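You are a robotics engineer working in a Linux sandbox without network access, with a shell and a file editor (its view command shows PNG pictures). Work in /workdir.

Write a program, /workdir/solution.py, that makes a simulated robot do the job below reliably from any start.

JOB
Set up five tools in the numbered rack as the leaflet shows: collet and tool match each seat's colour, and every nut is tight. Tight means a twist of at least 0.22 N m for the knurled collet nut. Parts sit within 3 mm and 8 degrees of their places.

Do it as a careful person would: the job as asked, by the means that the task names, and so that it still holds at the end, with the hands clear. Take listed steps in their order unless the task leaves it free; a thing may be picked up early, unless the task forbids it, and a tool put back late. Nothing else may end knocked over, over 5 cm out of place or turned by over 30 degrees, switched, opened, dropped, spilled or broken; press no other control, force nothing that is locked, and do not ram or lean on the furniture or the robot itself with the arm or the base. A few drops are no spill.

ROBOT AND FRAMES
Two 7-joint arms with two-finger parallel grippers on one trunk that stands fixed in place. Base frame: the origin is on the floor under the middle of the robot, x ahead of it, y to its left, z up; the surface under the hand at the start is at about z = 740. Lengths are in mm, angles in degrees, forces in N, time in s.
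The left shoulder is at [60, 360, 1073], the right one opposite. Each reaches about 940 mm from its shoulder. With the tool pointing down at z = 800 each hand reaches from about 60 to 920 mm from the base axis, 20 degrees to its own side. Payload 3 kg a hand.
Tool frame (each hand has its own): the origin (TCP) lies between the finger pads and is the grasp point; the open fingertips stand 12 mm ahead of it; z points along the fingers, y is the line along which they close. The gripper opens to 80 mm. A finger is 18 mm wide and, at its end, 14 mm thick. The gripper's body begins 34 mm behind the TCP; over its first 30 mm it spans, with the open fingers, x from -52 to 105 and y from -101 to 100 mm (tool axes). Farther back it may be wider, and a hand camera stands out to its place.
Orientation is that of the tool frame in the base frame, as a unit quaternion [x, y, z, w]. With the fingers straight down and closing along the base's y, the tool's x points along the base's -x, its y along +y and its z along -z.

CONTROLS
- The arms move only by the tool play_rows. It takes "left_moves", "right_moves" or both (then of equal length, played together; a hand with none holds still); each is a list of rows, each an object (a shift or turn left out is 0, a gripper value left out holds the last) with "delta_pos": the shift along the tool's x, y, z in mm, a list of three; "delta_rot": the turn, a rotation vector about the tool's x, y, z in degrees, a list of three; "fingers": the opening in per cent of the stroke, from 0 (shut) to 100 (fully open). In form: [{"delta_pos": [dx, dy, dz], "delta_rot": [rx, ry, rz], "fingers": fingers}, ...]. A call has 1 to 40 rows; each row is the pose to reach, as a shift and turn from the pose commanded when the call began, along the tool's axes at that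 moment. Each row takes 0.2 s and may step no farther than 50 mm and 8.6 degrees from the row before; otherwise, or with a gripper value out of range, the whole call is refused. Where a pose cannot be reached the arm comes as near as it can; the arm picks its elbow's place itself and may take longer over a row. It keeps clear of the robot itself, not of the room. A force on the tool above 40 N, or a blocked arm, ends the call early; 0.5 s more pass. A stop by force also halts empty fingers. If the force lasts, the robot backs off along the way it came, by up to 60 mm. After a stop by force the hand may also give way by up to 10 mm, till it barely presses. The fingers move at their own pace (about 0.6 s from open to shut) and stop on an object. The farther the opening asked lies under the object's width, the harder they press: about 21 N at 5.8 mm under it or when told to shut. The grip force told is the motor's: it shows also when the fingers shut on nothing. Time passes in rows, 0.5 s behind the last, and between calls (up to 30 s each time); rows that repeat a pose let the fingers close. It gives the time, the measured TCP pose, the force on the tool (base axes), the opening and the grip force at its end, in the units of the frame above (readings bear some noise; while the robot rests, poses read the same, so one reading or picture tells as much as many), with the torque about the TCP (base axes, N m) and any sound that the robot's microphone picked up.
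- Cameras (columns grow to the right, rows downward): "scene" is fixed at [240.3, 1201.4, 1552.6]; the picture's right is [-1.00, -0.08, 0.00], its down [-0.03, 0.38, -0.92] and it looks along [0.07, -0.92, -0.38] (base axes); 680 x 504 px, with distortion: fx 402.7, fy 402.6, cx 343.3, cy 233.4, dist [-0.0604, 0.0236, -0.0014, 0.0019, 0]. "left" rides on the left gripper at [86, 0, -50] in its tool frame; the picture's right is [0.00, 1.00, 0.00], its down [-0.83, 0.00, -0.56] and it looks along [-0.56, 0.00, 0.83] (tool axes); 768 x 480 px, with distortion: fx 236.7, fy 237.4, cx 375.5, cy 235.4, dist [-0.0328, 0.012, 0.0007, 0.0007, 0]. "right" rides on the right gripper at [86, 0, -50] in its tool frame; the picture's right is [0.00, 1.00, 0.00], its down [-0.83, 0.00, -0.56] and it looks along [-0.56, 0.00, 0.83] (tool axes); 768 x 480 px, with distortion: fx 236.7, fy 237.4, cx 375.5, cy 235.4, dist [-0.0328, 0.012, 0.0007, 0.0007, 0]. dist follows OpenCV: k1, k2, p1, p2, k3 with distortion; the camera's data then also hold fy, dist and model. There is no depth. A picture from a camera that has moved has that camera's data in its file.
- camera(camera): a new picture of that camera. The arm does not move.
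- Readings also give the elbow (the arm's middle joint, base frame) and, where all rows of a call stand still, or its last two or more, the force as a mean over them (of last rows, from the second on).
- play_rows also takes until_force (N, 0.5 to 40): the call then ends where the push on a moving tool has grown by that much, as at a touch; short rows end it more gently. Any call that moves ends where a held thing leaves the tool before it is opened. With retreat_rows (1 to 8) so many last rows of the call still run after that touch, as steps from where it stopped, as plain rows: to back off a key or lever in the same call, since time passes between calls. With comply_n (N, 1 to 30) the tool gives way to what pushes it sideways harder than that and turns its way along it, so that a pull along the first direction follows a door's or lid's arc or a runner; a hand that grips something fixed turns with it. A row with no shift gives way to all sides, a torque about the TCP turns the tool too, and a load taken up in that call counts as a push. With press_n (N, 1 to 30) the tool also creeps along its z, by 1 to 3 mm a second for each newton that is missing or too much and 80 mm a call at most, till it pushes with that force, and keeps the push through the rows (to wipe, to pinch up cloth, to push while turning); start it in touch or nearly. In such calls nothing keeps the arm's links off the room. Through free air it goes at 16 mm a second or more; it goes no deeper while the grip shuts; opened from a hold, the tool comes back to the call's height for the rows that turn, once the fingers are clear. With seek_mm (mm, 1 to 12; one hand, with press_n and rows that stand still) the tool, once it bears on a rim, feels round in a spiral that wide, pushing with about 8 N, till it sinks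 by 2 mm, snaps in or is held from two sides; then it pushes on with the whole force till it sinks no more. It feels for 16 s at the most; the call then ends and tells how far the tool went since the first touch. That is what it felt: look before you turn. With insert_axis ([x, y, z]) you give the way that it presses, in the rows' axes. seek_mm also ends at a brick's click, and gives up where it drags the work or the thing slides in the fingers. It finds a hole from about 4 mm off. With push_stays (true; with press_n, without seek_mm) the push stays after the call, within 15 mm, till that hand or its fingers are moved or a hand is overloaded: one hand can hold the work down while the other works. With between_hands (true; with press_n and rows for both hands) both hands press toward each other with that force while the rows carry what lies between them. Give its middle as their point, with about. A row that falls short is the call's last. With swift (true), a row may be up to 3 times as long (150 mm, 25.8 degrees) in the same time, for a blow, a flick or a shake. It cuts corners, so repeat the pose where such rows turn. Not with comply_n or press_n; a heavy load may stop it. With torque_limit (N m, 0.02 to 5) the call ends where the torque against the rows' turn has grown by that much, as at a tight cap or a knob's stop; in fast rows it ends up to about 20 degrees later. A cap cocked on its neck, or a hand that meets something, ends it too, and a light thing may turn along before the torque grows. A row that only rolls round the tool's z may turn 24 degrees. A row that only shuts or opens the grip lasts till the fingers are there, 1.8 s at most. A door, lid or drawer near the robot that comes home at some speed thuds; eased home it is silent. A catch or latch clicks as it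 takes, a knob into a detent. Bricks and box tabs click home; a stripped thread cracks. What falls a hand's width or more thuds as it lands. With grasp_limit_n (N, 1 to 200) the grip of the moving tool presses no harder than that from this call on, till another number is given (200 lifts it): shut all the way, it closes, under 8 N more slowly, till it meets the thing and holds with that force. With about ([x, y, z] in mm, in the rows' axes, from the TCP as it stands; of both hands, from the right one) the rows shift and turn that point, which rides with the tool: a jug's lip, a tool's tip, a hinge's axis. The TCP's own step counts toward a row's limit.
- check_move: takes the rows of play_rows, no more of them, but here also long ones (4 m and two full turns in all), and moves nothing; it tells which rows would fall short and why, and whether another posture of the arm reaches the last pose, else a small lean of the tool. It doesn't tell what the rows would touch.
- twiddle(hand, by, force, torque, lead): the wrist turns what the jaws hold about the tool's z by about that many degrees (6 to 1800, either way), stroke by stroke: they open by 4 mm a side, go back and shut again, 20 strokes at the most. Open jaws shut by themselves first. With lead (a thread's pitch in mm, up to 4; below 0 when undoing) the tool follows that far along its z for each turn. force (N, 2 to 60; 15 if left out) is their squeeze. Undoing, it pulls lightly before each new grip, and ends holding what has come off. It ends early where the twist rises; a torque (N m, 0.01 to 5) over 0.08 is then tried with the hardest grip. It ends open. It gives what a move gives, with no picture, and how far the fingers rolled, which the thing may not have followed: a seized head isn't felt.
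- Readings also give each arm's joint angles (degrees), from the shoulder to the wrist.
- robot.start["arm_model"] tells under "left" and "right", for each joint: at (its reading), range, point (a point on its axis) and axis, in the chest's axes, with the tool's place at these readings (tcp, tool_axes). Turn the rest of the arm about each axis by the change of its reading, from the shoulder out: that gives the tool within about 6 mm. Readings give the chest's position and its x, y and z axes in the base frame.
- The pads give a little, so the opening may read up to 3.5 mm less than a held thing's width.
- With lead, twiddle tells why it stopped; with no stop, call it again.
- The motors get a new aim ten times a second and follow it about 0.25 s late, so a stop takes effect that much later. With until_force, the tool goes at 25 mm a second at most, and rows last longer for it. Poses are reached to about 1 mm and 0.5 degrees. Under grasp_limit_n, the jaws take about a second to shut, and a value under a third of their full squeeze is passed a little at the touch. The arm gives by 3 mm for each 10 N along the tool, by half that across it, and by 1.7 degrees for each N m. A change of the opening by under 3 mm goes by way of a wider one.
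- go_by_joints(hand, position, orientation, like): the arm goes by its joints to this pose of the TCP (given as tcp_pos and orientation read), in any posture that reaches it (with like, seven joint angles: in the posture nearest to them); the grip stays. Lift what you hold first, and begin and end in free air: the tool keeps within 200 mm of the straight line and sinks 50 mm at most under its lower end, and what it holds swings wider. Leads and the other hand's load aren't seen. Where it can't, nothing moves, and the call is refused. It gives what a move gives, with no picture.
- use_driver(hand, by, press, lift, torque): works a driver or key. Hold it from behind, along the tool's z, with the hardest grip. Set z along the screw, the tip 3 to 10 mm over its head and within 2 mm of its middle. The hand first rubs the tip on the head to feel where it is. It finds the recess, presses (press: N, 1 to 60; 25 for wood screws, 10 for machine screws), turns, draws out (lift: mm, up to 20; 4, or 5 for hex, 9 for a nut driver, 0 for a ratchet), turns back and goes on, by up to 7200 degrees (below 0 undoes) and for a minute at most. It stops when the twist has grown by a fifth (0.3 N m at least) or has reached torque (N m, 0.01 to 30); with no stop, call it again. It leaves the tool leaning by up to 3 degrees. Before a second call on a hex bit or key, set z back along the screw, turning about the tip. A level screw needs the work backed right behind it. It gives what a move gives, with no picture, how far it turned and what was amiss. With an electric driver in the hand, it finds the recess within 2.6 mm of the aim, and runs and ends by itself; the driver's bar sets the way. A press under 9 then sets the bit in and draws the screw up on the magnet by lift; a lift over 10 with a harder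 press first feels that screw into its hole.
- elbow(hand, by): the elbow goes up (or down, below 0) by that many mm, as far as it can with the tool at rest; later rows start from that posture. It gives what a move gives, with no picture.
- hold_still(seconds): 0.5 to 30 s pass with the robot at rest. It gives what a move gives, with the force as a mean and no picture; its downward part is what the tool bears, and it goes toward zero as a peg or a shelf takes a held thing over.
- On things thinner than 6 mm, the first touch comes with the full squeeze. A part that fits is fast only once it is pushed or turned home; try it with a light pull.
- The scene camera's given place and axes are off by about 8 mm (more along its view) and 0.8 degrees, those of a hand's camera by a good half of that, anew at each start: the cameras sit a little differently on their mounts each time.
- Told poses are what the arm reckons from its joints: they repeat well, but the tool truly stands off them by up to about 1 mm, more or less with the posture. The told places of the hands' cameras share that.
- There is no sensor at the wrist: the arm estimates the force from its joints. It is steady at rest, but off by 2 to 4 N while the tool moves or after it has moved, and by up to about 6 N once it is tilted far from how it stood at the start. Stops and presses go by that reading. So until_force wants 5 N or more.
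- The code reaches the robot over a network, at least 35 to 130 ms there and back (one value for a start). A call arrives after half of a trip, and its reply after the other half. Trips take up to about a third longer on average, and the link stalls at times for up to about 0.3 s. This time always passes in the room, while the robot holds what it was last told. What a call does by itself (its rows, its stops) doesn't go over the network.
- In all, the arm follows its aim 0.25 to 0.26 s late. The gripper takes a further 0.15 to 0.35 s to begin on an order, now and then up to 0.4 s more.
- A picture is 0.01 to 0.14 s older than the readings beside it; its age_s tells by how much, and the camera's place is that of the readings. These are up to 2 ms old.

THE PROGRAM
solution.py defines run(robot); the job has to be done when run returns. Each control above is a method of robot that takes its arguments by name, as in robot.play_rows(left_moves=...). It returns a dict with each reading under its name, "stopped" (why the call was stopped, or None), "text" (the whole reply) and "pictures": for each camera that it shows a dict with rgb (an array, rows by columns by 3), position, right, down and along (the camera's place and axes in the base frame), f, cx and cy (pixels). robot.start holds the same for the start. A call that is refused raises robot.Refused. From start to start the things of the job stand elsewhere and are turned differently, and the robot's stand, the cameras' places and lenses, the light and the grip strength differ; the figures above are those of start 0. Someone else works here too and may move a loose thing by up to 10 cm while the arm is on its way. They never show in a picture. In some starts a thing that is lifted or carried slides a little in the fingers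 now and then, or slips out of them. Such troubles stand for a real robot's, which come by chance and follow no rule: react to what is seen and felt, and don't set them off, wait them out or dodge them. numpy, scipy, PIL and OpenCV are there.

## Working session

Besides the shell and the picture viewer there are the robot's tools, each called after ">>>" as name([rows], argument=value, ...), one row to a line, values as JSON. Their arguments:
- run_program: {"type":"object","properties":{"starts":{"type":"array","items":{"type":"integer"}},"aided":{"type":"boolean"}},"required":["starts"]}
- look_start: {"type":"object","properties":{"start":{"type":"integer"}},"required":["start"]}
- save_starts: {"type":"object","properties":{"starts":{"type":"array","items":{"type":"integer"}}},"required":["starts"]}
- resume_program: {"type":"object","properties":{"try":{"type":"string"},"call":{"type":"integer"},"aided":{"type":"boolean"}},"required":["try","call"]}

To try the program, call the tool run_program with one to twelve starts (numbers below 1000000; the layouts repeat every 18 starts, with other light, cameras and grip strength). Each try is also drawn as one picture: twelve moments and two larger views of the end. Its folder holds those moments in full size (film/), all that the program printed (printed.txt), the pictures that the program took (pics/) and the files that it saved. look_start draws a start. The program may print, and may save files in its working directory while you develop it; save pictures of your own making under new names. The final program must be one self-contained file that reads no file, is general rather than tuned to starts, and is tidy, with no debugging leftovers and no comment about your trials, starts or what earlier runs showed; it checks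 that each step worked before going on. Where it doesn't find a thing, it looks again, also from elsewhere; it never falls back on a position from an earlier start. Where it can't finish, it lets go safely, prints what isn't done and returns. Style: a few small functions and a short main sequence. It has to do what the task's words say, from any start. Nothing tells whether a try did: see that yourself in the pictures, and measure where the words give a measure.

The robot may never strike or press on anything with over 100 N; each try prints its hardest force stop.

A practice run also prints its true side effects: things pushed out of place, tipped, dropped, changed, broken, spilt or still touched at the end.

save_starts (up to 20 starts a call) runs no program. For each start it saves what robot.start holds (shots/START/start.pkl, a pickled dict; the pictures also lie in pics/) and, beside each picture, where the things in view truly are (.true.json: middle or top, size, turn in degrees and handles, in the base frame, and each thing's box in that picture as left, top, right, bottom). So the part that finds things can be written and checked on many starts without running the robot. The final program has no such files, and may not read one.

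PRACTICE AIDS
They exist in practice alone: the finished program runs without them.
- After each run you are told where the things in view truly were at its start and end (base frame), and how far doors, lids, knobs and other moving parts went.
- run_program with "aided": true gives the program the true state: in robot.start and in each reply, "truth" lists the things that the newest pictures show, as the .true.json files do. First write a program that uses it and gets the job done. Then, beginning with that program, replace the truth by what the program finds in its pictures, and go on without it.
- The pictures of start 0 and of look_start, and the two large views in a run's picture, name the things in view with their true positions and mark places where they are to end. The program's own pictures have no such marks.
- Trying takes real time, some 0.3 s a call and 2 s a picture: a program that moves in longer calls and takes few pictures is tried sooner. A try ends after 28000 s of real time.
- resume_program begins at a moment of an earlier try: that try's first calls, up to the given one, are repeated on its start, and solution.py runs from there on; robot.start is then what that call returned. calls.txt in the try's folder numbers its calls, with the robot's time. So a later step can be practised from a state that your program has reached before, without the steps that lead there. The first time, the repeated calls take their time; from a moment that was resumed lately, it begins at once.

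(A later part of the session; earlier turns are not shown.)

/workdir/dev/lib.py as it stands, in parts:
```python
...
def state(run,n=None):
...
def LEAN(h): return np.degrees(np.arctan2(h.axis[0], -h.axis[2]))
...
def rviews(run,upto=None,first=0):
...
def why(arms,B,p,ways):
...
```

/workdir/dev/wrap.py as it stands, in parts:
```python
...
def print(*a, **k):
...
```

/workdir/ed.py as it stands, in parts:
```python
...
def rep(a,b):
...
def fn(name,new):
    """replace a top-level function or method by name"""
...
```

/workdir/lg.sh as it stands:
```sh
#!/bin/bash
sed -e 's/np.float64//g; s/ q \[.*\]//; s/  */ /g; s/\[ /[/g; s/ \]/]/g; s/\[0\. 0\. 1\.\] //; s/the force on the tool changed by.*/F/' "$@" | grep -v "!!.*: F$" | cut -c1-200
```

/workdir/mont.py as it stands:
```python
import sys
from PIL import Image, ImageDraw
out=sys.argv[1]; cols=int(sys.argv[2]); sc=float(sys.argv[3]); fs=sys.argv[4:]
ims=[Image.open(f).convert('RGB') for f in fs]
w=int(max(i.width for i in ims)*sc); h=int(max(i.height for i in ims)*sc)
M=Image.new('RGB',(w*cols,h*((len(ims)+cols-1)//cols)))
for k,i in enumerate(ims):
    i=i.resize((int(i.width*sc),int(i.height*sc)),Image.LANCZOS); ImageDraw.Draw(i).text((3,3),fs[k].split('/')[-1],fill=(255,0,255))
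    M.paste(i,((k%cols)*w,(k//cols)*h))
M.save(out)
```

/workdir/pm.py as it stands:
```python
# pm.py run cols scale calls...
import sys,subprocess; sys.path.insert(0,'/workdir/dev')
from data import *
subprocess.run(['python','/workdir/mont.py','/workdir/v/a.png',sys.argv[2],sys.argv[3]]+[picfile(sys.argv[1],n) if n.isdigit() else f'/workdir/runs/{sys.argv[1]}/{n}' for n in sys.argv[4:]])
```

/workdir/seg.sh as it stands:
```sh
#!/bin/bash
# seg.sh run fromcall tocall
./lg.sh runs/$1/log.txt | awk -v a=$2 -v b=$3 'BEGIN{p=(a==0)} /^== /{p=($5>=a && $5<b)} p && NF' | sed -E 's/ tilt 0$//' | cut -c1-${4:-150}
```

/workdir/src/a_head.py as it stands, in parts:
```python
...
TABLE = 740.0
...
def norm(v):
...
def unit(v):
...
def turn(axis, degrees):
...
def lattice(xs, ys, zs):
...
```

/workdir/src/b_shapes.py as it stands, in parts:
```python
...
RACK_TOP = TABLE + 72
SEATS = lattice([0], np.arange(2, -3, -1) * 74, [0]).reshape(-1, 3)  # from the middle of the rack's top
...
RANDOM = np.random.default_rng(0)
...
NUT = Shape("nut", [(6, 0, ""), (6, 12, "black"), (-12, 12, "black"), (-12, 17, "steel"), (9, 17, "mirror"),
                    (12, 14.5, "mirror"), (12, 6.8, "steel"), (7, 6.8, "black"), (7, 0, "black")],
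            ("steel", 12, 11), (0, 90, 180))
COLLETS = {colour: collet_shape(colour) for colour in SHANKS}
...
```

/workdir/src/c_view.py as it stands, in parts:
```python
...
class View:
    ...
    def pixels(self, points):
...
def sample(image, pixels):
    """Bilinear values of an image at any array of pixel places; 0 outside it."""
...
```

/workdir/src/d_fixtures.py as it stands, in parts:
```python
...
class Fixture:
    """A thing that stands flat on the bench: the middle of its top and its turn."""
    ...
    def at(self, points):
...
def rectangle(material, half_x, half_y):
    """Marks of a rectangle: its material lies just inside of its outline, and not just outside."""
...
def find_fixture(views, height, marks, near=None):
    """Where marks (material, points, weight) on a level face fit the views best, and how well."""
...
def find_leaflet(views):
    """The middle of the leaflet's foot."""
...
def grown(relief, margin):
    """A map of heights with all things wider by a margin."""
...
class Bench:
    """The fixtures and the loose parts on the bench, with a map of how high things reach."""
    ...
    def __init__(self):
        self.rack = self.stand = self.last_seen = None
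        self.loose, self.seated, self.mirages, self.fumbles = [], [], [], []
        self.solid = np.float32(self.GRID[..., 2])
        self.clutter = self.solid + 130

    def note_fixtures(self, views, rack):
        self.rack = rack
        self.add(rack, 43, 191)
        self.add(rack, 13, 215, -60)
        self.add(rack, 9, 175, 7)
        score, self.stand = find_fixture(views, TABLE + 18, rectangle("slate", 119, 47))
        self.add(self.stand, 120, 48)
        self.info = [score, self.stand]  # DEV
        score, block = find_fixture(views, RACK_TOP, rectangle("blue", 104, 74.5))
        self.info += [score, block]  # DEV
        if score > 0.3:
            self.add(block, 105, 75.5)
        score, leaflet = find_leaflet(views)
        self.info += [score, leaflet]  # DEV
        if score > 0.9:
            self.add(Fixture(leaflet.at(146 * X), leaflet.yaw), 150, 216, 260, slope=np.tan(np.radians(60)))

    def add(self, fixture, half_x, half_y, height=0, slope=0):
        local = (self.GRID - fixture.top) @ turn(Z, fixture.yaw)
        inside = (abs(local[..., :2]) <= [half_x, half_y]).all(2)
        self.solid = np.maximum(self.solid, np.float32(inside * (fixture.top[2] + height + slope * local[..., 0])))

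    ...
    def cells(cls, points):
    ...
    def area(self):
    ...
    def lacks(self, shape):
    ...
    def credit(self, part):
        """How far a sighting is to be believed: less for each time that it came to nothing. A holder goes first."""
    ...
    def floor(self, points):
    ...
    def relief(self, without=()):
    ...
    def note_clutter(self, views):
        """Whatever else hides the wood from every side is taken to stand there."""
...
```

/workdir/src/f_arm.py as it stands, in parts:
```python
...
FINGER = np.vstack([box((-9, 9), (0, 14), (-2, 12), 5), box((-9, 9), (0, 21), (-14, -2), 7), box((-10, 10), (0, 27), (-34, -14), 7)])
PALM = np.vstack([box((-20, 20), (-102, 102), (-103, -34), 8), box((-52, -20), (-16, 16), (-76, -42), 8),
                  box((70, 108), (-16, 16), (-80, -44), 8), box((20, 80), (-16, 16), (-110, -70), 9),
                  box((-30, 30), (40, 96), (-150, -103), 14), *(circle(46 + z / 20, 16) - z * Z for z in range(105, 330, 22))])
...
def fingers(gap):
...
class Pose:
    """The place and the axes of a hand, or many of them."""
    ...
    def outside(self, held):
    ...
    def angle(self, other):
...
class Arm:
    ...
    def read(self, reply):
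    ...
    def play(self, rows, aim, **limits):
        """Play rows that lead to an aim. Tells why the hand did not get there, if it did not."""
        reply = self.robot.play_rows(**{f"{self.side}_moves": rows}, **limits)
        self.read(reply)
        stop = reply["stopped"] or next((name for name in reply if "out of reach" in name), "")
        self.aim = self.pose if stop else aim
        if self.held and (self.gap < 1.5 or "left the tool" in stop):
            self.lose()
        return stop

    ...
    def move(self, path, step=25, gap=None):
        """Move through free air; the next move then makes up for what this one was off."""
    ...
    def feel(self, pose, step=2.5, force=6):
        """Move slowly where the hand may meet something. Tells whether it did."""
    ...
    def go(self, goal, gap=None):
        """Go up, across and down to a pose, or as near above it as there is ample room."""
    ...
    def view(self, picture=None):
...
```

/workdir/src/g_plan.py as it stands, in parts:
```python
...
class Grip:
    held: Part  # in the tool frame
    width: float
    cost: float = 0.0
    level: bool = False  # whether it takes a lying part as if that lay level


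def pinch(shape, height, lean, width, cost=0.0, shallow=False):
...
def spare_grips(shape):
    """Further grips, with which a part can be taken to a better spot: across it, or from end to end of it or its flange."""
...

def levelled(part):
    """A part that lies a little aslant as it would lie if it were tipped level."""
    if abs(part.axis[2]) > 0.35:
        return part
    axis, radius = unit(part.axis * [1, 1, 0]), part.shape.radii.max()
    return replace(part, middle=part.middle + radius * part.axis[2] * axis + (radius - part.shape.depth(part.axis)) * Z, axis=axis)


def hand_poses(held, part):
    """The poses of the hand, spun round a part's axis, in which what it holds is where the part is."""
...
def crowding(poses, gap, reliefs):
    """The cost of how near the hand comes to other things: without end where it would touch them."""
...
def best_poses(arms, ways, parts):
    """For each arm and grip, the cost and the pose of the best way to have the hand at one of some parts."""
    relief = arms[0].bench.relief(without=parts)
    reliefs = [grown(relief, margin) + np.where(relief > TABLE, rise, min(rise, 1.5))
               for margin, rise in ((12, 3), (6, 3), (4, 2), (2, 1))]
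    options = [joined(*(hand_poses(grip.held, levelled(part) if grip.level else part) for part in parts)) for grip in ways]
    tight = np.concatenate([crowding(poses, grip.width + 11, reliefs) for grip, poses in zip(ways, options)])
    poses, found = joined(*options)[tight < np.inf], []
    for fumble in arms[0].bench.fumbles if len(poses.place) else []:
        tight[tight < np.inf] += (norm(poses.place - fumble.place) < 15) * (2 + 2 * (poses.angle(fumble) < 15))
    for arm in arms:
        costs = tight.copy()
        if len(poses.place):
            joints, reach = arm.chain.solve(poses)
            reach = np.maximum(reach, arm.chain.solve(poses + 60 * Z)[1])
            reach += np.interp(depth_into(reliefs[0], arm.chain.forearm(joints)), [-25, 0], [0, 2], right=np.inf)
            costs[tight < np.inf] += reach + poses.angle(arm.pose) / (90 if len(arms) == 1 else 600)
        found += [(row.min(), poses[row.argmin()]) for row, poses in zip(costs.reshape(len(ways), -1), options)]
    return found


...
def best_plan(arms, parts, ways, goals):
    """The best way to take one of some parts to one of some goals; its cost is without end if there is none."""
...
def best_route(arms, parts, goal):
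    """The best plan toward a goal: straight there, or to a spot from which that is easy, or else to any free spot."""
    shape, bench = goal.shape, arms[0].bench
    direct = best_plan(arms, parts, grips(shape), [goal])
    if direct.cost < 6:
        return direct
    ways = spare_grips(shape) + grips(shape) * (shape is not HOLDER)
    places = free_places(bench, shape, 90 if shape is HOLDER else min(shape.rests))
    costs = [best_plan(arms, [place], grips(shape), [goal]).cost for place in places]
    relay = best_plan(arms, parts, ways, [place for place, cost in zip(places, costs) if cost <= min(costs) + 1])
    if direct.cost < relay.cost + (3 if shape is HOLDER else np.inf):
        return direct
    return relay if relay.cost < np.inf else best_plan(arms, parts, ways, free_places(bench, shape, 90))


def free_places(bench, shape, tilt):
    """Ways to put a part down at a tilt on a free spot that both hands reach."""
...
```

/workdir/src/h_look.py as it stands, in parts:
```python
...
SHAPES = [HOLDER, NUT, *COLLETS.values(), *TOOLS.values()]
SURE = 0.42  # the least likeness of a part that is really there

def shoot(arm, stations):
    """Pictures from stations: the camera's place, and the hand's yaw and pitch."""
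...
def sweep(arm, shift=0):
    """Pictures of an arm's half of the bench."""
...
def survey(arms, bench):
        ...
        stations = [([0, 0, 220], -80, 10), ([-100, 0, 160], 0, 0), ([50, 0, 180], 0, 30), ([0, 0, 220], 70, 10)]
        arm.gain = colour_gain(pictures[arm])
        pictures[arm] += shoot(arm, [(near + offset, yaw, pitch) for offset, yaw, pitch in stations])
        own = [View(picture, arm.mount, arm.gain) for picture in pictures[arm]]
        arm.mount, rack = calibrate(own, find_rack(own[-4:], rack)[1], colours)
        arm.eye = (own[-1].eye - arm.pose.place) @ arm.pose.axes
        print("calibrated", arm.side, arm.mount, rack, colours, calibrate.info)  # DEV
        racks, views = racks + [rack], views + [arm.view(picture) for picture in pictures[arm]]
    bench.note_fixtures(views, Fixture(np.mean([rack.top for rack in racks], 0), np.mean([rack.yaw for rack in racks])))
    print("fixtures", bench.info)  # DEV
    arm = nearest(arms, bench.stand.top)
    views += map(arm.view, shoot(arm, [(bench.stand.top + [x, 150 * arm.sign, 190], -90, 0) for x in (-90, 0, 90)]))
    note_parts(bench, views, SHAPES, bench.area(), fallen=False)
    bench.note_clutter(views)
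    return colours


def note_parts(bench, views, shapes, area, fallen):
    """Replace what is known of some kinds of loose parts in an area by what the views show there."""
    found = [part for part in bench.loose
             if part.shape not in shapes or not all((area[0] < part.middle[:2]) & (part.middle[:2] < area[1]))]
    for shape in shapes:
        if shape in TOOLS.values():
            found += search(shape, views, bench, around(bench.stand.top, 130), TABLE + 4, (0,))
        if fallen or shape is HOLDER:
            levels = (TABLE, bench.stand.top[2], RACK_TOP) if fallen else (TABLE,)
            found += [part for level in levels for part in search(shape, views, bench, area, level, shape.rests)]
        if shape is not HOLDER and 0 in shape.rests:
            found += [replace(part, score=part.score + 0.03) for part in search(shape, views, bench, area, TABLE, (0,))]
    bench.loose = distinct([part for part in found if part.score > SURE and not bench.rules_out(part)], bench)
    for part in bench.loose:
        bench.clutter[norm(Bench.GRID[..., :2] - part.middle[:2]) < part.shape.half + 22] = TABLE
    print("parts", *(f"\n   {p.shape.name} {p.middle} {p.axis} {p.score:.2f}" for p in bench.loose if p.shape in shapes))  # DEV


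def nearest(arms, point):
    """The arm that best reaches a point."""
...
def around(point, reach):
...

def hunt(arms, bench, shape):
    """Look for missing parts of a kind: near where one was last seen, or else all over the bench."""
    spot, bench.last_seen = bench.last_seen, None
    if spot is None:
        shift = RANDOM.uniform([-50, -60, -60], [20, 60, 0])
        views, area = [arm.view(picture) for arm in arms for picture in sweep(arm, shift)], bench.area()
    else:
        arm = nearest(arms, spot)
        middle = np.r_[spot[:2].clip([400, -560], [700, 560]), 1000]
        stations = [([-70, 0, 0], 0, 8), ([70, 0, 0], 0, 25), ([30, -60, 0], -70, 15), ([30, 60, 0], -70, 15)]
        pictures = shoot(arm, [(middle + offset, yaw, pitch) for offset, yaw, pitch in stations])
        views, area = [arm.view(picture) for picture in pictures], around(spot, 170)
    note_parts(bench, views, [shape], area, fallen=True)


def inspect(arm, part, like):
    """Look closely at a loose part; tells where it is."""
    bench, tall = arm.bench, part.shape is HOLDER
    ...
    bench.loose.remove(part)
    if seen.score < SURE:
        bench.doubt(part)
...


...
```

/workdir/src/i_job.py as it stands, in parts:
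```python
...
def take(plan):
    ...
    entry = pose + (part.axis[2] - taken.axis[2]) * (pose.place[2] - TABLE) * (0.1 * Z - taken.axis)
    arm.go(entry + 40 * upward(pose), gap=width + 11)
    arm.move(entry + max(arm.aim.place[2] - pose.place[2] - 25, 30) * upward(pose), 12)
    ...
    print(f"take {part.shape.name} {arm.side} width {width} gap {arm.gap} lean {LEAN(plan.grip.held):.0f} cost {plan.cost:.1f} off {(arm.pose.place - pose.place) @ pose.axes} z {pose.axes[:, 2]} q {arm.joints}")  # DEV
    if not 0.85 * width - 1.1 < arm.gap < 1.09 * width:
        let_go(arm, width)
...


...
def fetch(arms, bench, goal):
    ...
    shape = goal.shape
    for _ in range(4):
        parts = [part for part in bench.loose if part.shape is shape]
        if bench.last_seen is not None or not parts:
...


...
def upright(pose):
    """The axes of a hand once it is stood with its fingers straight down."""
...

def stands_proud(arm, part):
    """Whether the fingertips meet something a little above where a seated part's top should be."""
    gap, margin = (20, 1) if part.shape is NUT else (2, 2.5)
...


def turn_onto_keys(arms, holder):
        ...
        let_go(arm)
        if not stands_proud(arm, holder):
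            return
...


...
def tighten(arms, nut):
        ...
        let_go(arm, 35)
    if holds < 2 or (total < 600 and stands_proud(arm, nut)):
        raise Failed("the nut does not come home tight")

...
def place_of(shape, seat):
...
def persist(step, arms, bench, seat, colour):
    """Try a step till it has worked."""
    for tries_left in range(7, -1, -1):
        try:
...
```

```bash
cd /workdir && ./seg.sh 026_start54 281 310 200; echo; ./seg.sh 026_start67 243 312 220
```

```text
== fit_collet blue call 281 t 525 real 611
[283] [285] inspect blue collet [531.63 76.79 756.] 0.73 moved [0.42 -0.63 0.] | err [-1.4 -0.2 0.]
take blue collet left width 18.4 gap 17.7 lean 0 cost 1.7 off [0.35 0.05 0.2] z [0. 0. -1.]
 !! [292] play_rows {'stopped': 'stopped in row 7 (left hand): the held thing left the tool; the commanded pose is now the '}
blue seat: the blue collet slipped out of the fingers
== fit_collet blue call 293 t 544 real 632
[295] [297] [299] [301] parts 
 blue collet [563.75 60.06 748.66] [0.8 -0.59 0.11] 0.77
blue seat: no hand can get at the blue collet
== fit_collet blue call 301 t 552 real 645
[303] [305] [307] [309] parts 
 blue collet [583.8 46.35 752.88] [-0.81 0.51 -0.28] 0.64
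blue seat: no hand can get at the blue collet
== fit_collet blue call 309 t 564 real 661
[311] [313] [315] [317] parts 
 blue collet [563.43 60.17 748.87] [0.81 -0.58 0.08] 0.77
blue seat: no hand can get at the blue collet

== fit_holder red call 243 t 457 real 549
[245] [247] inspect holder [746.46 516.17 762.74] [-1. -0.09 0.04] 0.73 moved [-0.21 1.94 -1.43] | err [0.5 0.2 -0.3] tilt 90
take holder left width 18 gap 17.8 lean 180 cost 4.1 off [-0.25 -0.1 0.02] z [0.02 -0.17 -0.98]
 !! [256] play_rows {'stopped': 'stopped in row 18 (left hand): the held thing left the tool; the commanded pose is now the'}
red seat: the holder slipped out of the fingers
== fit_holder red call 257 t 480 real 577
[259] [261] [263] [265] parts
[267] [269] [271] [273] [275] [277] [279] [282] [284] [286] [288] [290] [292] [294] parts 
 holder [847.61 268.86 763.27] [0.25 0.97 -0.01] 0.64
red seat: no hand can get at the holder
== fit_holder red call 294 t 529 real 646
[297] [299] [301] [303] parts 
 holder [847.83 268.27 762.99] [0.25 0.97 0.] 0.71
red seat: no hand can get at the holder
== fit_holder red call 303 t 552 real 671
[305] [307] [309] [311] parts 
 holder [847.75 268.47 762.98] [0.25 0.97 0.] 0.71
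red seat: no hand can get at the holder
== fit_holder red call 311 t 566 real 692
[313] [315] [317] [319] parts 
 holder [834.59 260.61 785.51] [0.31 0.93 -0.2] 0.44
red seat: no hand can get at the holder
```

```bash
cd /workdir && rm -f v/a.png; python pm.py 026_start67 2 1 297 299 301 303; grep -a fixtures runs/026_start67/log.txt | cut -c1-500; ./seg.sh 026_start67 133 200 200
```

```text
fixtures [np.float64(0.72707749158144), Fixture(top=array([ 655., -175.,  758.]), yaw=np.float64(-0.10000000000000031)), np.float64(0.5902051627635956), Fixture(top=array([644. , 409.5, 812. ]), yaw=np.float64(-2.220446049250313e-16)), np.float64(1.8829971984960139), Fixture(top=array([815.5,  46. , 740. ]), yaw=np.float64(3.1999999999999997))]
== fit_holder green call 133 t 260 real 320
[135] [137] inspect holder [866.69 416.87 762.93] [0.73 0.68 0.01] 0.72 moved [0.27 -1.06 0.31] | err [-1.3 -1.1 0.9] tilt 90
take holder left width 18 gap 17.8 lean -0 cost 4.2 off [0.64 0.34 -0.38] z [0.34 -0.37 -0.87]
 !! [144] play_rows {'stopped': 'stopped in row 9 (left hand): the held thing left the tool; the commanded pose is now the '}
green seat: the holder slipped out of the fingers
== fit_holder green call 145 t 289 real 349
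[147] [149] [151] [153] parts 
 holder [746.68 514.24 764.18] [-1. -0.08 -0.05] 0.73 
 holder [483.41 278.08 762.85] [-0.05 1. 0.02] 0.72 
 holder [710.79 212.04 762.5] [-0.98 -0.16 0.07] 0.70
[155] [157] inspect holder [710.73 210.52 763.56] [-0.98 -0.2 -0.02] 0.71 moved [-0.06 -1.51 1.06] | err [-0.3 -0.5 1.6] tilt 90
take holder left width 30 gap 30.4 lean -75 cost 4.2 off [0.32 0.01 -0.02] z [0.27 0.06 -0.96]
[170] [172] inspect holder [371.41 70.56 763.02] [0.01 -1. -0.] 0.71 moved [-0.59 0.56 0.02] | err [-0.6 -0.4 1.] tilt 90
take holder left width 24.5 gap 24.8 lean -50 cost 3.0 off [0.31 0.11 -0.01] z [-0.01 0.64 -0.77]
[179] hold holder 0.69 lean -50.0 -42.3 [-1.64 0. 2.15] gap 24.8 | err [0.1 -0.3 -1.2] tilt 42
[181] hold holder 0.62 lean -42.3 -43.0 [-1.51 0. 1.56] gap 24.8 | err [-0.1 -0.4 0.4]
insert holder nudge [0. 0. 0.] off [0.36 -0.63 0.02]
[187] slot [1. 0.75 0.] 150.0 0.49663147
turned gap 24.8 met False off [0.59 0.17 -6.6]
proud False [-0.11 -0.23 0.3]
== fit_holder yellow call 197 t 374 real 452
[199] [201] inspect holder [483.3 278.4 762.88] [-0.05 1. 0.02] 0.68 moved [-0.11 0.32 0.03] | err [0.3 -0.6 0.9] tilt 90
take holder left width 18 gap 17.8 lean 180 cost 3.1 off [-0.26 -1.38 0.22] z [-0.17 -0.01 -0.98]
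[215] [217] inspect holder [371.92 72.48 762.96] [0. 1. 0.01] 0.72 moved [-0.08 2.48 -0.04] | err [-0.1 -0.5 1.] tilt 90
take holder right width 24.5 gap 24.8 lean -40 cost 2.5 off [-0.19 -0.08 -0.14] z [-0. -0.76 -0.65]
[224] hold holder 0.72 lean -40.0 -38.8 [-0.99 0. 3.37] gap 24.8 | err [0.6 0.5 -2.9] tilt 40
[226] hold holder 0.64 lean -38.8 -38.9 [-0.27 0. 2.81] gap 24.8 | err [2.1 1.7 -0.8] tilt 1
insert holder nudge [0. 0. 0.] off [1.24 0.48 0.29]
[233] slot [-1. -1. 0.] 139.5 0.63270205
turned gap 24.4 met False off [0.28 -0.03 -7.1]
proud False [-0.12 -0.03 -0.8]
```

View /workdir/v/a.png

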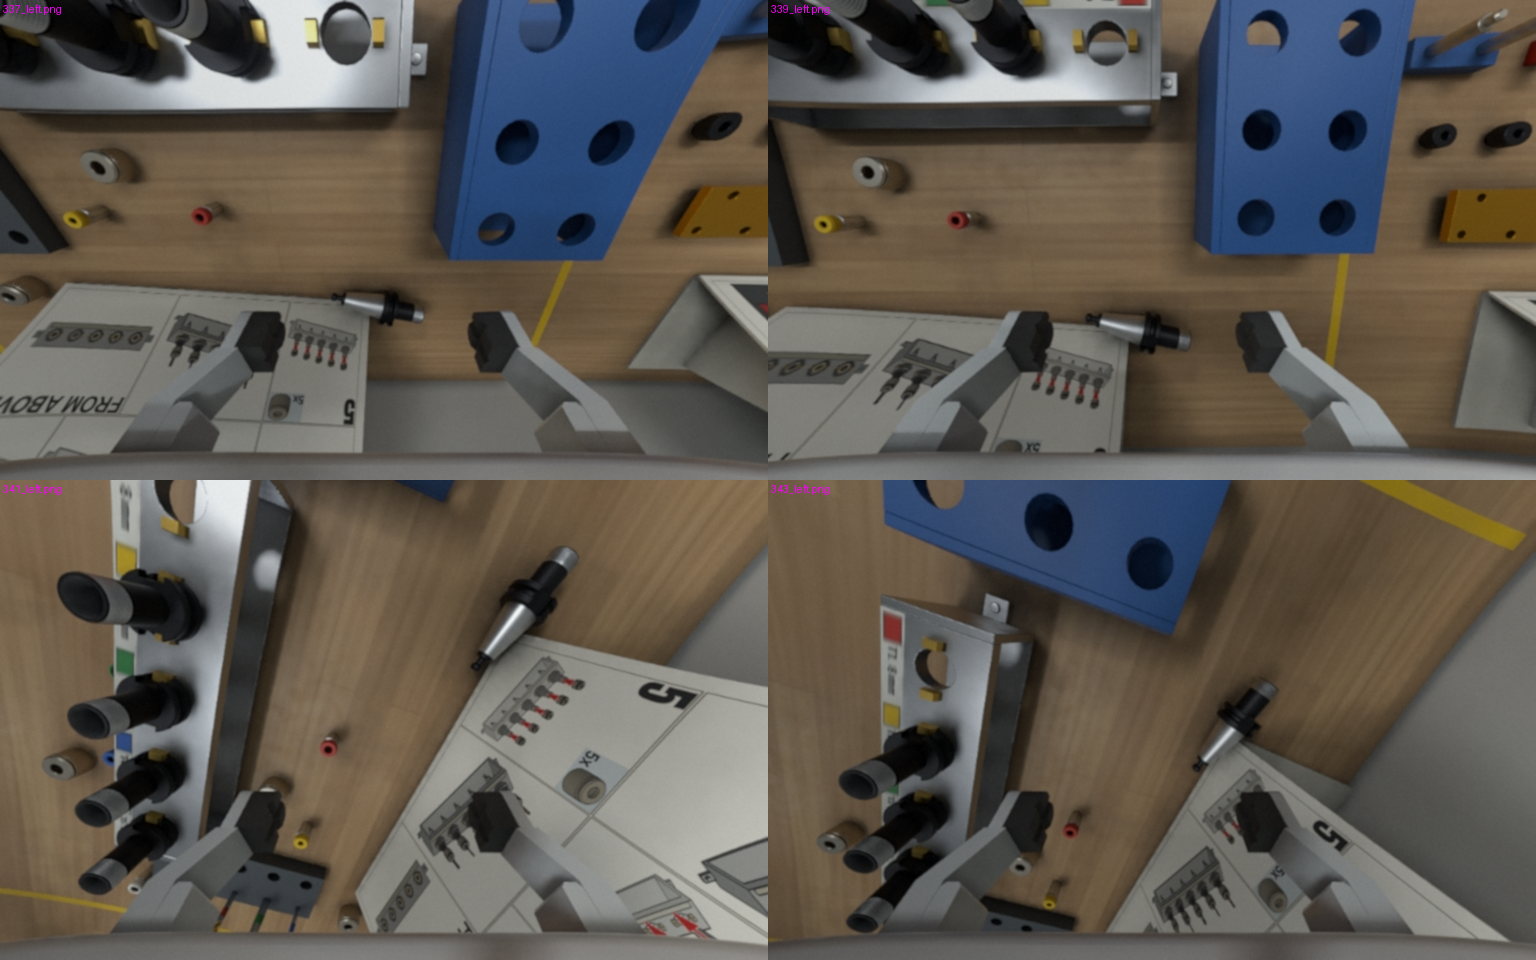

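```bash
cd /workdir && cat > dev/t1.py <<'EOF'
exec(open('/workdir/dev/lib.py').read())
vs,arms,B=rviews('026_start67')
v2,_,_=rviews('026_start67',303,296)
def ortho(vs,z):
    G=lattice(np.arange(1050,600,-1.),np.arange(450,-300,-1.),[z])[:,:,0]; tot=0;W=1e-9
    for v in vs:
        px=v.pixels(G); w=(sample(v.clear,px)*unit(np.float32(v.eye-G))[...,2]**30)[...,None]; tot=tot+w*np.exp(sample(v.log,px)); W=W+w
    im=np.uint8((tot/W).clip(0,1)*255); fl=B.floor(G)>TABLE; e=fl&~ndimage.binary_erosion(fl); im[e]=(255,0,255); return im
cv2.imwrite('v/a.png',np.hstack([ortho(vs,740),ortho(v2,740)])[...,::-1])
print(find_leaflet(vs))
EOF
rm -f v/a.png; python dev/t1.py
```

```text
(np.float64(1.8992203139932826), Fixture(top=array([815.5,  46. , 740. ]), yaw=np.float64(3.1999999999999997)))
```

View /workdir/v/a.png

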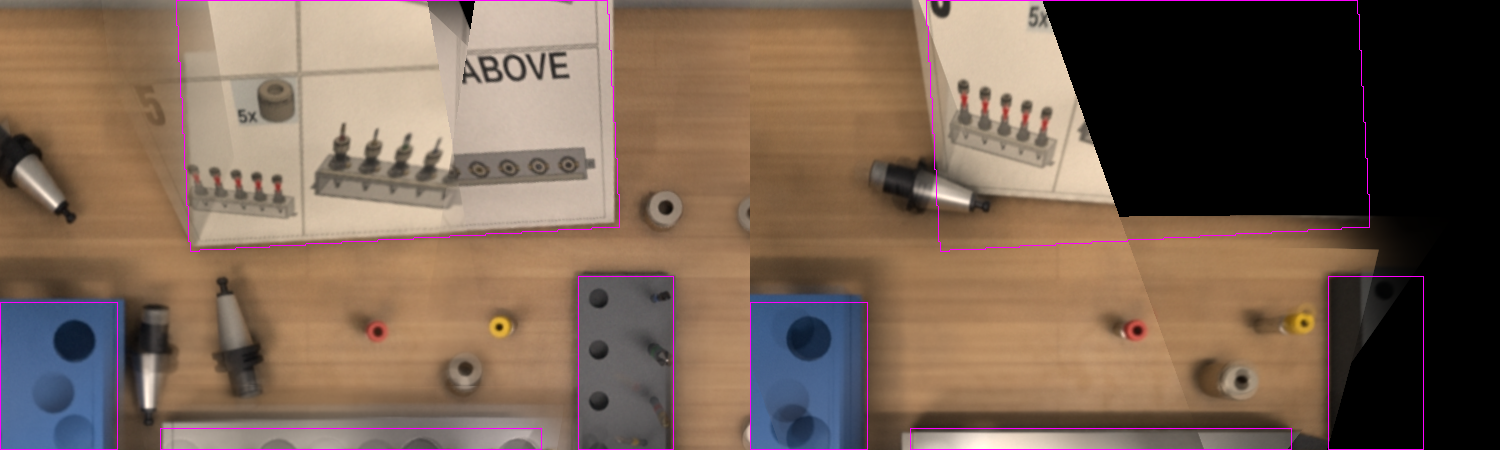

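```bash
cd /workdir && rm -f v/a.png; python pm.py 026_start54 2 1 295 297 299 301
```

```text
(no output)
```

View /workdir/v/a.png

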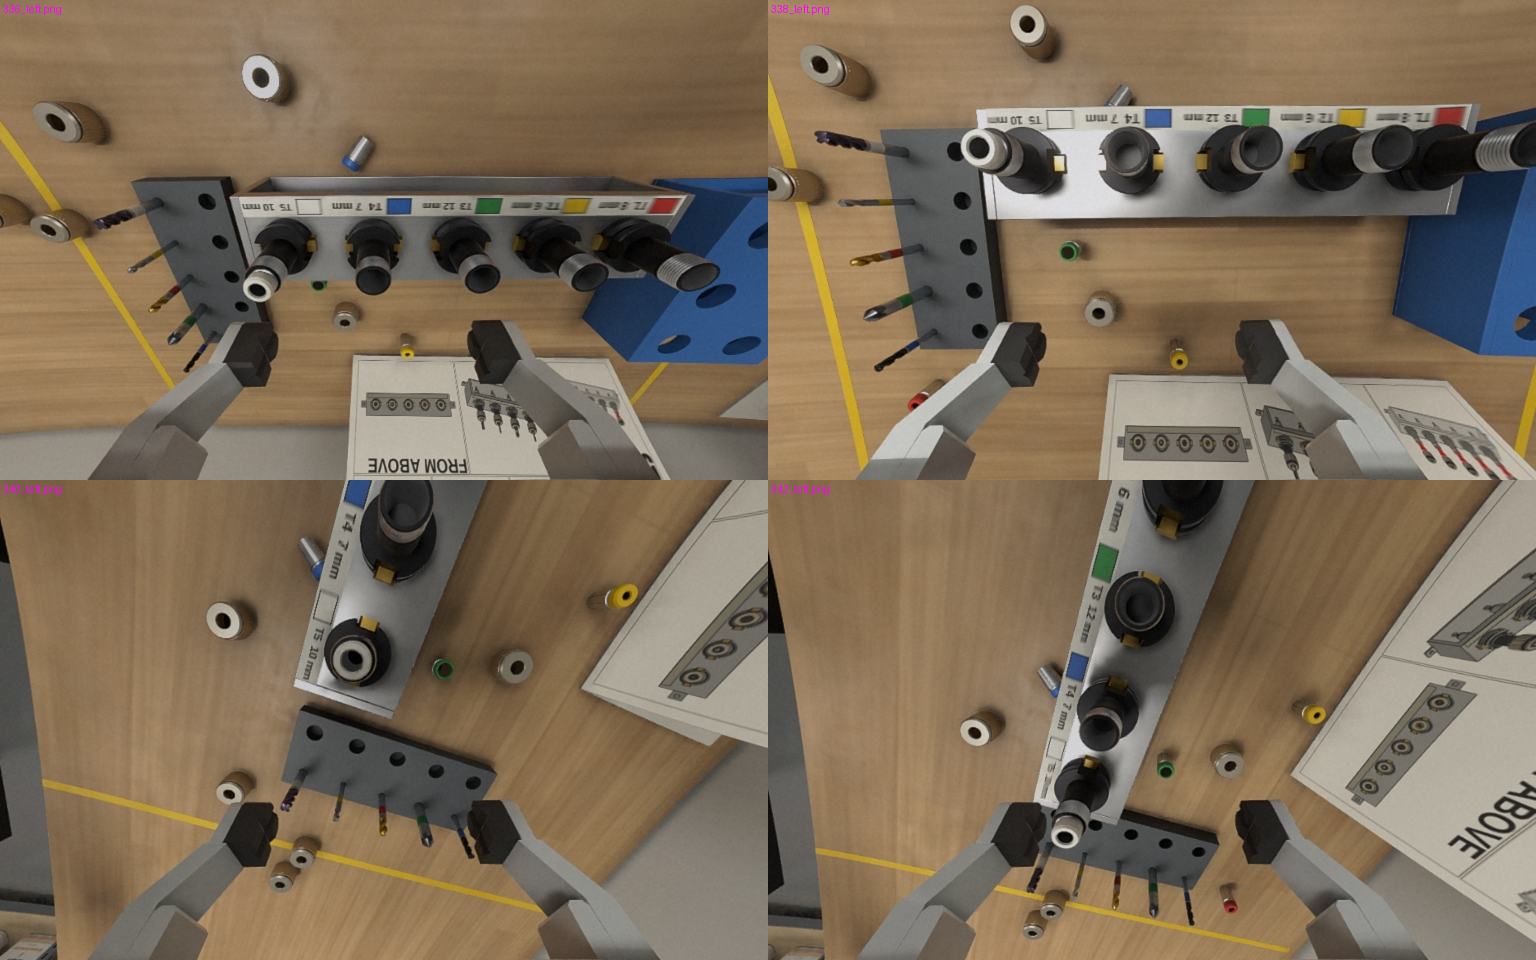

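```bash
cd /workdir && ./seg.sh 026_start55 0 60 200 | tail -12; ./seg.sh 026_start55 340 375 200;  ./seg.sh 026_start60 280 310 200; ./seg.sh 026_start60 350 385 200; ./seg.sh 026_start60 455 490 200
```

```text
 nut [667.25 -433.21 752.] 0.71 
 blue tool [751.63 -349.56 781.5] 0.69 
 nut [906.77 -347.17 752.] 0.66 
 green tool [703.59 -349.33 781.5] 0.63 
 red tool [655.42 -349.55 781.5] 0.63 
 yellow tool [607.25 -349.25 781.5] 0.60 
 white tool [558.99 -349.56 781.5] 0.54
== fit_holder white call 54 t 95 real 144
[57] [59] inspect holder [900.16 268.04 761.] [-0.39 0.9 0.22] 0.66 moved [1.61 1.21 -0.16] | err [0.2 0. 1.] tilt 76
take holder left width 24.5 gap 25.0 lean -30 cost 3.2 off [0.02 0.1 -0.11] z [0.29 -0.68 -0.68]
 !! [65] play_rows {'left hand out of reach, approached as far as the arm can': 'row 5 (row 5: the arm is stretched; short by 4.0 mm and 2.0 degrees)'}
white seat: left hand out of reach, approached as far as the arm can
== fit_collet red call 349 t 634 real 746
[351] [353] inspect red collet [861.5 -413.85 756.] 0.03 moved [-0.02 -5.97 0.] | far
red seat: the red collet is not where it was seen
== fit_collet red call 353 t 639 real 753
[355] [357] [359] [361] parts 
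 red collet [802.66 -439.21 756.] 0.88
[363] [365] inspect red collet [802.17 -438.89 756.] 0.77 moved [-0.49 0.32 0.] | err [0.2 1.1 0.]
take red collet right width 18.4 gap 17.8 lean 0 cost 1.7 off [-0.33 0.37 0.2] z [0. 0. -1.]
[373] hold red collet 0 gap 17.8 | err [-0.1 0.8 0.2]
insert red collet nudge [0. 0. 0.] off [-0.33 -0.4 -0.6]
[378] there red collet 0.86 | err [0. 1.1 0.]
proud False [-0.04 0.21 0.6]
== fit_collet blue call 290 t 550 real 632
[292] [294] inspect blue collet [540.09 -286.49 756.] 0.84 moved [-0.34 -0.25 0.] | err [-1.9 -0.5 0.]
take blue collet right width 18.4 gap 0.0 lean 0 cost 1.7 off [-0.11 -0.81 0.2] z [0. 0. -1.]
blue seat: the fingers did not get hold of the blue collet
== fit_collet blue call 300 t 564 real 648
[302] [304] [306] [308] parts 
 blue collet [589.15 -307.73 756.] 0.80
[310] [312] inspect blue collet [589.29 -307.72 756.] 0.81 moved [0.14 0.02 0.] | err [-1.7 -0.7 0.]
take blue collet right width 18.4 gap 17.9 lean 0 cost 1.7 off [0.18 0.24 -0.4] z [0. 0. -1.]
[320] hold blue collet 0 gap 17.9 | err [-0.7 -1.6 0.2] tilt 1
insert blue collet nudge [0. 0. 0.] off [0.46 -0.03 -0.1]
[325] there blue collet 0.80 | err [-1.1 -1.3 0.]
proud False [-0.6 0.3 0.1]
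== fit_collet red call 368 t 667 real 769
[370] [372] inspect red collet [661.75 -321.89 756.] 0.82 moved [0.07 0.23 0.] | err [-1.2 -0.9 0.]
take red collet right width 18.4 gap 17.8 lean -10 cost 3.5 off [-0.44 -0.41 0.67] z [0.17 -0. -0.98]
[380] hold red collet 0 gap 17.8 | err [-1.3 -1.3 0.3] tilt 1
insert red collet nudge [0. 0. 0.] off [-0.44 -0.57 0.5]
[385] there red collet 0.86 | err [-1.3 -1.3 0.]
 !! [387] play_rows {'right hand out of reach, approached as far as the arm can': 'row 4 (row 4: the arm is stretched; short by 3.0 mm and 0.0 degrees)'}
proud True [-18.06 -19.3 19.9]
 !! [388] play_rows {'right hand out of reach, approached as far as the arm can': 'row 2 (row 2: the arm is stretched; short by 8.0 mm and 0.0 degrees)'}
red seat: right hand out of reach, approached as far as the arm can
== fit_tool red call 474 t 842 real 962
[476] [478] inspect red tool [703.92 -201.05 781.5] 0.63 moved [-0.43 -0.62 0.] | err [-1.1 -0.1 0.5]
take red tool right width 8.0 gap 7.2 lean -20 cost 2.3 off [-0.04 -0.02 0.18] z [0.32 -0.12 -0.94]
[486] hold red tool 0 gap 7.2 | err [-0.5 -0.3 0.4]
insert red tool nudge [0. 0. 0.] off [-0.06 -0.31 0.]
[491] there red tool 0.60 | err [-0.3 -1.3 0.5]
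 !! [493] play_rows {'right hand out of reach, approached as far as the arm can': 'row 4 (row 4: the arm is stretched; short by 4.0 mm and 0.0 degrees)'}
proud True [-21.76 -22.4 20.3]
 !! [494] play_rows {'right hand out of reach, approached as far as the arm can': 'row 2 (row 2: the arm is stretched; short by 10.0 mm and 0.0 degrees)'}
red seat: right hand out of reach, approached as far as the arm can
```

```bash
cd /workdir && cat ed.py && python - <<'EOF'
from ed import *
# small shortfalls are no stop
rep('''        stop = reply["stopped"] or next((name for name in reply if "out of reach" in name), "")
''','''        short = norm(self.pose.place - aim.place) > 3 or self.pose.angle(aim) > 2
        stop = reply["stopped"] or next((name for name in reply if short and "out of reach" in name), "")
''')
fn('stands_proud','''def stands_proud(arms, part):
    """Whether the fingertips meet something a little above where a seated part's top should be."""
    arm, (gap, margin) = nearest(arms, part.middle), (20, 1) if part.shape is NUT else (2, 2.5)
    pose = Pose(part.at(part.shape.half + margin + FINGER[:, 2].max()), upright(arm.aim))
    arm.go(pose + 22 * Z, gap)
    proud = arm.feel(pose, 4, 7)
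    print(f"proud {proud} {arm.pose.place - pose.place}")  # DEV
    arm.move(pose + 22 * Z, 12)
    return proud
''')
rep('stands_proud(arm, holder)','stands_proud(arms, holder)')
rep('stands_proud(arm, nut)','stands_proud(arms, nut)')
rep('stands_proud(arm, part):\n        raise','stands_proud(arms, part):\n        raise')
# fixtures can be found anew
rep('''        self.rack = self.stand = self.last_seen = None
''','''        self.rack = self.stand = self.block = self.leaflet = self.last_seen = None
''')
s=open('src/d_fixtures.py').read()
a=s.index('    def note_fixtures'); b=s.index('    def add(self')
s=s[:a]+'''    def note_fixtures(self, views):
        """Map the rack and what stands round it; a thing that doesn't show stays where it was last seen."""
        def seen(found, least, known):
            print("fixture", found)  # DEV
            return found[1] if found[0] > least else known

        self.stand = seen(find_fixture(views, TABLE + 18, rectangle("slate", 119, 47)), 0.5 if self.stand else -1, self.stand)
        self.block = seen(find_fixture(views, RACK_TOP, rectangle("blue", 104, 74.5)), 0.3, self.block)
        self.leaflet = seen(find_leaflet(views), 0.9, self.leaflet)
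        self.solid[:] = TABLE
        self.add(self.rack, 43, 191)
        self.add(self.rack, 13, 215, -60)
        self.add(self.rack, 9, 175, 7)
        self.add(self.stand, 120, 48)
        if self.block:
            self.add(self.block, 105, 75.5)
        if self.leaflet:
            self.add(Fixture(self.leaflet.at(146 * X), self.leaflet.yaw), 150, 216, 260, slope=np.tan(np.radians(60)))

'''+s[b:]
open('src/d_fixtures.py','w').write(s)
rep('''    bench.note_fixtures(views, Fixture(np.mean([rack.top for rack in racks], 0), np.mean([rack.yaw for rack in racks])))
    print("fixtures", bench.info)  # DEV
''','''    bench.rack = Fixture(np.mean([rack.top for rack in racks], 0), np.mean([rack.yaw for rack in racks]))
    bench.note_fixtures(views)
''')
rep('''SURE = 0.42  # the least likeness of a part that is really there''','''LIKELY, SURE = 0.42, 0.56  # the likeness from which a part may be there, and from which it is plain to see''')
rep('part.score > SURE and','part.score > LIKELY and')
rep('seen.score < SURE','seen.score < LIKELY')
fn('hunt','''def hunt(arms, bench, shape):
    """Look for the parts of a kind near where one was last seen and, unless all are then plain to see, all over the bench."""
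    spot, bench.last_seen, views = bench.last_seen, None, []
    if spot is not None:
        arm = nearest(arms, spot)
        middle = np.r_[spot[:2].clip([400, -560], [700, 560]), 1000]
        stations = [([-70, 0, 0], 0, 8), ([70, 0, 0], 0, 25), ([30, -60, 0], -70, 15), ([30, 60, 0], -70, 15)]
        views += map(arm.view, shoot(arm, [(middle + offset, yaw, pitch) for offset, yaw, pitch in stations]))
        note_parts(bench, views, [shape], around(spot, 170), fallen=True)
    if sum(min(part.score, bench.credit(part)) > SURE for part in bench.loose if part.shape is shape) < bench.lacks(shape):
        shift = RANDOM.uniform([-50, -60, -60], [20, 60, 0])
        views += [arm.view(picture) for arm in arms for picture in sweep(arm, shift)]
        bench.note_fixtures(views)
        note_parts(bench, views, [shape], bench.area(), fallen=True)
        bench.note_clutter(views)
''')
# skewed grips
rep('''    level: bool = False  # whether it takes a lying part as if that lay level
''','''    level: bool = False  # whether it takes a lying part as if that lay level
    play: float = 11.0  # how much wider than the part the fingers open
''')
rep('''def levelled(part):''','''def skewed(grip):
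    """Grips for a part that lies askew between the fingers, which turn it as they close."""
    for degrees in (-60, -40, -20, 20, 40, 60) if grip.held.axis[1] == 0 else ():
        held = Pose(np.zeros(3), turn(np.cross(grip.held.axis, Y), degrees)).outside(grip.held)
        cloud = held.cloud()
        span = 2 * abs(cloud[(abs(cloud[:, 0]) < 10) & (cloud[:, 2] < 14), 1]).max() + grip.play
        if span < 82:
            yield replace(grip, held=held, cost=grip.cost + abs(degrees) / 15, play=span - grip.width)


def levelled(part):''')
rep('crowding(poses, grip.width + 11, reliefs)','crowding(poses, grip.width + grip.play, reliefs)')
rep('''    return relay if relay.cost < np.inf else best_plan(arms, parts, ways, free_places(bench, shape, 90))
''','''    if relay.cost < np.inf:
        return relay
    ways += [askew for grip in spare_grips(shape) for askew in skewed(grip)]
    return best_plan(arms, parts, ways, free_places(bench, shape, 90)[::2])
''')
rep('gap=width + 11)','gap=width + plan.grip.play)')
rep('''    if not 0.85 * width - 1.1 < arm.gap < 1.09 * width:''','''    if not 0.85 * width - 1.1 < arm.gap < 1.09 * width + plan.grip.play - Grip.play:''')
rep('''    for _ in range(4):
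        parts = [part''','''    for _ in range(7):
        parts = [part''')
rep('range(7, -1, -1)','range(11, -1, -1)')
EOF
cat > dev/t1.py <<'EOF'
exec(open('/workdir/dev/lib.py').read())
_,arms,B,_=state('026_start54',301); p=[p for p in B.loose if p.shape is COLLETS['blue']]
t=time.time(); P=best_route(arms,p,place_of(p[0].shape,B.rack.at(SEATS)[3])); print(time.time()-t,P.cost,P.grip.held.axis,P.grip.play,P.pose.place,P.pose.axes.T,P.arm.side)
EOF
python dev/t1.py
```

```text
import glob
def rep(a,b):
    hits=[p for p in sorted(glob.glob('/workdir/src/*.py')) if a in open(p).read()]
    n=sum(open(p).read().count(a) for p in hits)
    if n!=1: print('!!! REP',n,repr(a[:90])); return
    s=open(hits[0]).read(); open(hits[0],'w').write(s.replace(a,b))
def fn(name,new):
    """replace a top-level function or method by name"""
    import re
    hits=[(p,m) for p in sorted(glob.glob('/workdir/src/*.py')) for m in re.finditer(r'^( *)def '+name+r'\(.*\n(?:\1 .*\n|\n+(?=\1 ))*',open(p).read(),re.M)]
    if len(hits)!=1: print('!!! FN',name,len(hits)); return
    p,m=hits[0]; s=open(p).read(); rest=s[m.end():]
    open(p,'w').write(s[:m.start()]+(new.strip('\n')+'\n'+rest if new else rest.lstrip('\n')))
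1.7648344039916992 inf [0. 1. 0.] 11.0 [564.6   59.43 743.1 ] [[-0.59 -0.81  0.  ]
 [ 0.81 -0.59  0.  ]
 [ 0.    0.    1.  ]] left
```

```bash
cd /workdir && cat > dev/t1.py <<'EOF'
exec(open('/workdir/dev/lib.py').read())
_,arms,B,_=state('026_start54',301); p=[p for p in B.loose if p.shape is COLLETS['blue']][0]
print(p.middle,p.axis)
R=B.relief([p]); i,j=Bench.cells(p.middle); print((R[i-24:i+20:3,j-30:j+31:3]-740).astype(int))
ways=[a for g in spare_grips(p.shape) for a in skewed(g)]
why(arms,B,p,[w for w in ways if abs(LEAN(w.held)-40)<22 or abs(LEAN(w.held)+40)<22][:24])
EOF
python dev/t1.py
```

```text
[563.75  60.06 748.66] [ 0.8  -0.59  0.11]
[[ 0  0  0  0  0  0  0  0  0  0  0  0  0  0  0  0  0  0  0  0  0]
 [ 0  0  0  0  0  0  0  0  0  0  0  0  0  0  0  0  0  0  0  0  0]
 [ 0  0  0  0  0  0  0  0  0  0  0  0  0  0  0  0  0  0  0  0  0]
 [ 0  0  0  0  0  0  0  0  0  0  0  0  0  0  0  0  0  0  0  0  0]
 [ 0  0  0  0  0  0  0  0  0  0  0  0  0  0  0  0  0  0  0  0  0]
 [ 0  0  0  0  0  0  0  0  0  0  0  0  0  0  0  0  0  0  0  0  0]
 [ 0  0  0  0  0  0  0  0  0  0  0  0  0  0  0  0  0  0  0  0  0]
 [ 0  0  0  0  0  0  0  0  0  0  0  0  0  0  0  0  0  0  0  0  0]
 [ 0  0  0  0  0  0  0  0  0  0  0  0  0  0  0  0  0  0  0  0  0]
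 [ 0  0  0  0  0  0  0  0  0  0  0  0  0  0  0  0  0  0  0  0  0]
 [ 0  0  0  0  0  0  0  0  0  0  0  0  0  0  0  0  0  0  0  0  0]
 [ 0  0  0  0  0  0  0  0  0  0  0  0  0  0  0  0  0  0  0  0  0]
 [72 72 72 72 72 72 72 72 72 72 72 72 72 72 72 72 72 72 72 72 72]
 [72 72 72 72 72 72 72 72 72 72 72 72 72 72 72 72 72 72 72 72 72]
 [72 72 72 72 72 72 72 72 72 72 72 72 72 72 72 72 72 72 72 72 72]]
19.0 lean 45 depth 85 at [637.  16. 785.] z[-0.1   0.29 -0.95] []
19.0 lean 45 depth 85 at [632.  61. 784.] z[-0.17  0.53 -0.83] []
19.0 lean 45 depth 124 at [622.  -3. 755.] z[-0.55  0.23 -0.8 ] []
19.0 lean 45 depth 84 at [632.  15. 786.] z[-0.46  0.35 -0.82] []
19.0 lean 45 depth 85 at [639.  70. 785.] z[-0.3   0.35 -0.89] []
19.0 lean 45 depth 104 at [627.  10. 775.] z[-0.58 -0.33 -0.74] []
19.0 lean 60 depth 74 at [621.  62. 795.] z[ 0.05  0.31 -0.95] []
19.0 lean 60 depth 68 at [589. -42. 745.] z[ 0.04  0.55 -0.83] []
19.0 lean 60 depth 108 at [629.  -3. 771.] z[-0.38  0.11 -0.92] []
19.0 lean 60 depth 76 at [620. 144. 794.] z[-0.31  0.2  -0.93] []
19.0 lean 60 depth 67 at [584. -43. 746.] z[-0.04  0.42 -0.91] []
19.0 lean 60 depth 77 at [583.  38. 736.] z[ 0.11  0.4  -0.91] []
19.0 lean -45 depth 107 at [624.  88. 763.] z[-0.5  -0.23 -0.84] []
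19.0 lean -45 depth 83 at [622.  65. 786.] z[-0.3   0.35 -0.89] []
19.0 lean -45 depth 86 at [623. 137. 784.] z[-0.53  0.25 -0.81] []
19.0 lean -45 depth 110 at [621.   9. 769.] z[-0.47  0.33 -0.82] []
19.0 lean -45 depth 76 at [622.  16. 794.] z[-0.1   0.64 -0.76] []
19.0 lean -45 depth 85 at [637.  16. 785.] z[-0.1   0.29 -0.95] []
19.0 lean -60 depth 77 at [583.  38. 736.] z[ 0.11  0.4  -0.91] []
19.0 lean -60 depth 67 at [584. -43. 746.] z[-0.04  0.42 -0.91] []
19.0 lean -60 depth 76 at [620. 144. 794.] z[-0.31  0.2  -0.93] []
19.0 lean -60 depth 68 at [605.   4. 765.] z[ 0.03  0.7  -0.71] []
19.0 lean -60 depth 65 at [587.  62. 748.] z[ 0.11  0.66 -0.74] []
19.0 lean -60 depth 74 at [621.  62. 795.] z[ 0.05  0.31 -0.95] []
```

```bash
cd /workdir && cat > dev/t1.py <<'EOF'
exec(open('/workdir/dev/lib.py').read())
_,arms,B,_=state('026_start54',301); p=[p for p in B.loose if p.shape is COLLETS['blue']][0]
ways=[a for g in spare_grips(p.shape) for a in skewed(g)]
ways=[w for w in ways if abs(LEAN(w.held))>110]
T=best_poses(arms[:1],ways,[p]); P=best_poses(arms[:1],ways,free_places(B,p.shape,90))
relief=B.relief([p]); r=grown(relief,2)+1
for w,t,q in zip(ways,T,P):
    H=hand_poses(w.held,levelled(p)); pts=H.at(np.vstack([PALM,*fingers(w.width+w.play)])); d=r[Bench.cells(pts)]-pts[...,2]; i=d.max(1).argmin()
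    if d[i].max()<50: print(f'{LEAN(w.held):.0f} skew {np.degrees(np.arcsin(w.held.axis[1])):.0f} play {w.play:.0f} take {t[0]:.1f} put {q[0]:.1f} depth {d[i].max():.1f}',pts[i,d[i].argmax()],H.axes[i,2])
EOF
python dev/t1.py
```

```text
120 skew 40 play 22 take inf put 0.3 depth 16.4 [620.48  63.69 853.12] [ 0.59 -0.13 -0.8 ]
-120 skew -40 play 22 take inf put inf depth 0.0 [452.74  34.33 740.99] [-0.5   0.   -0.87]
```

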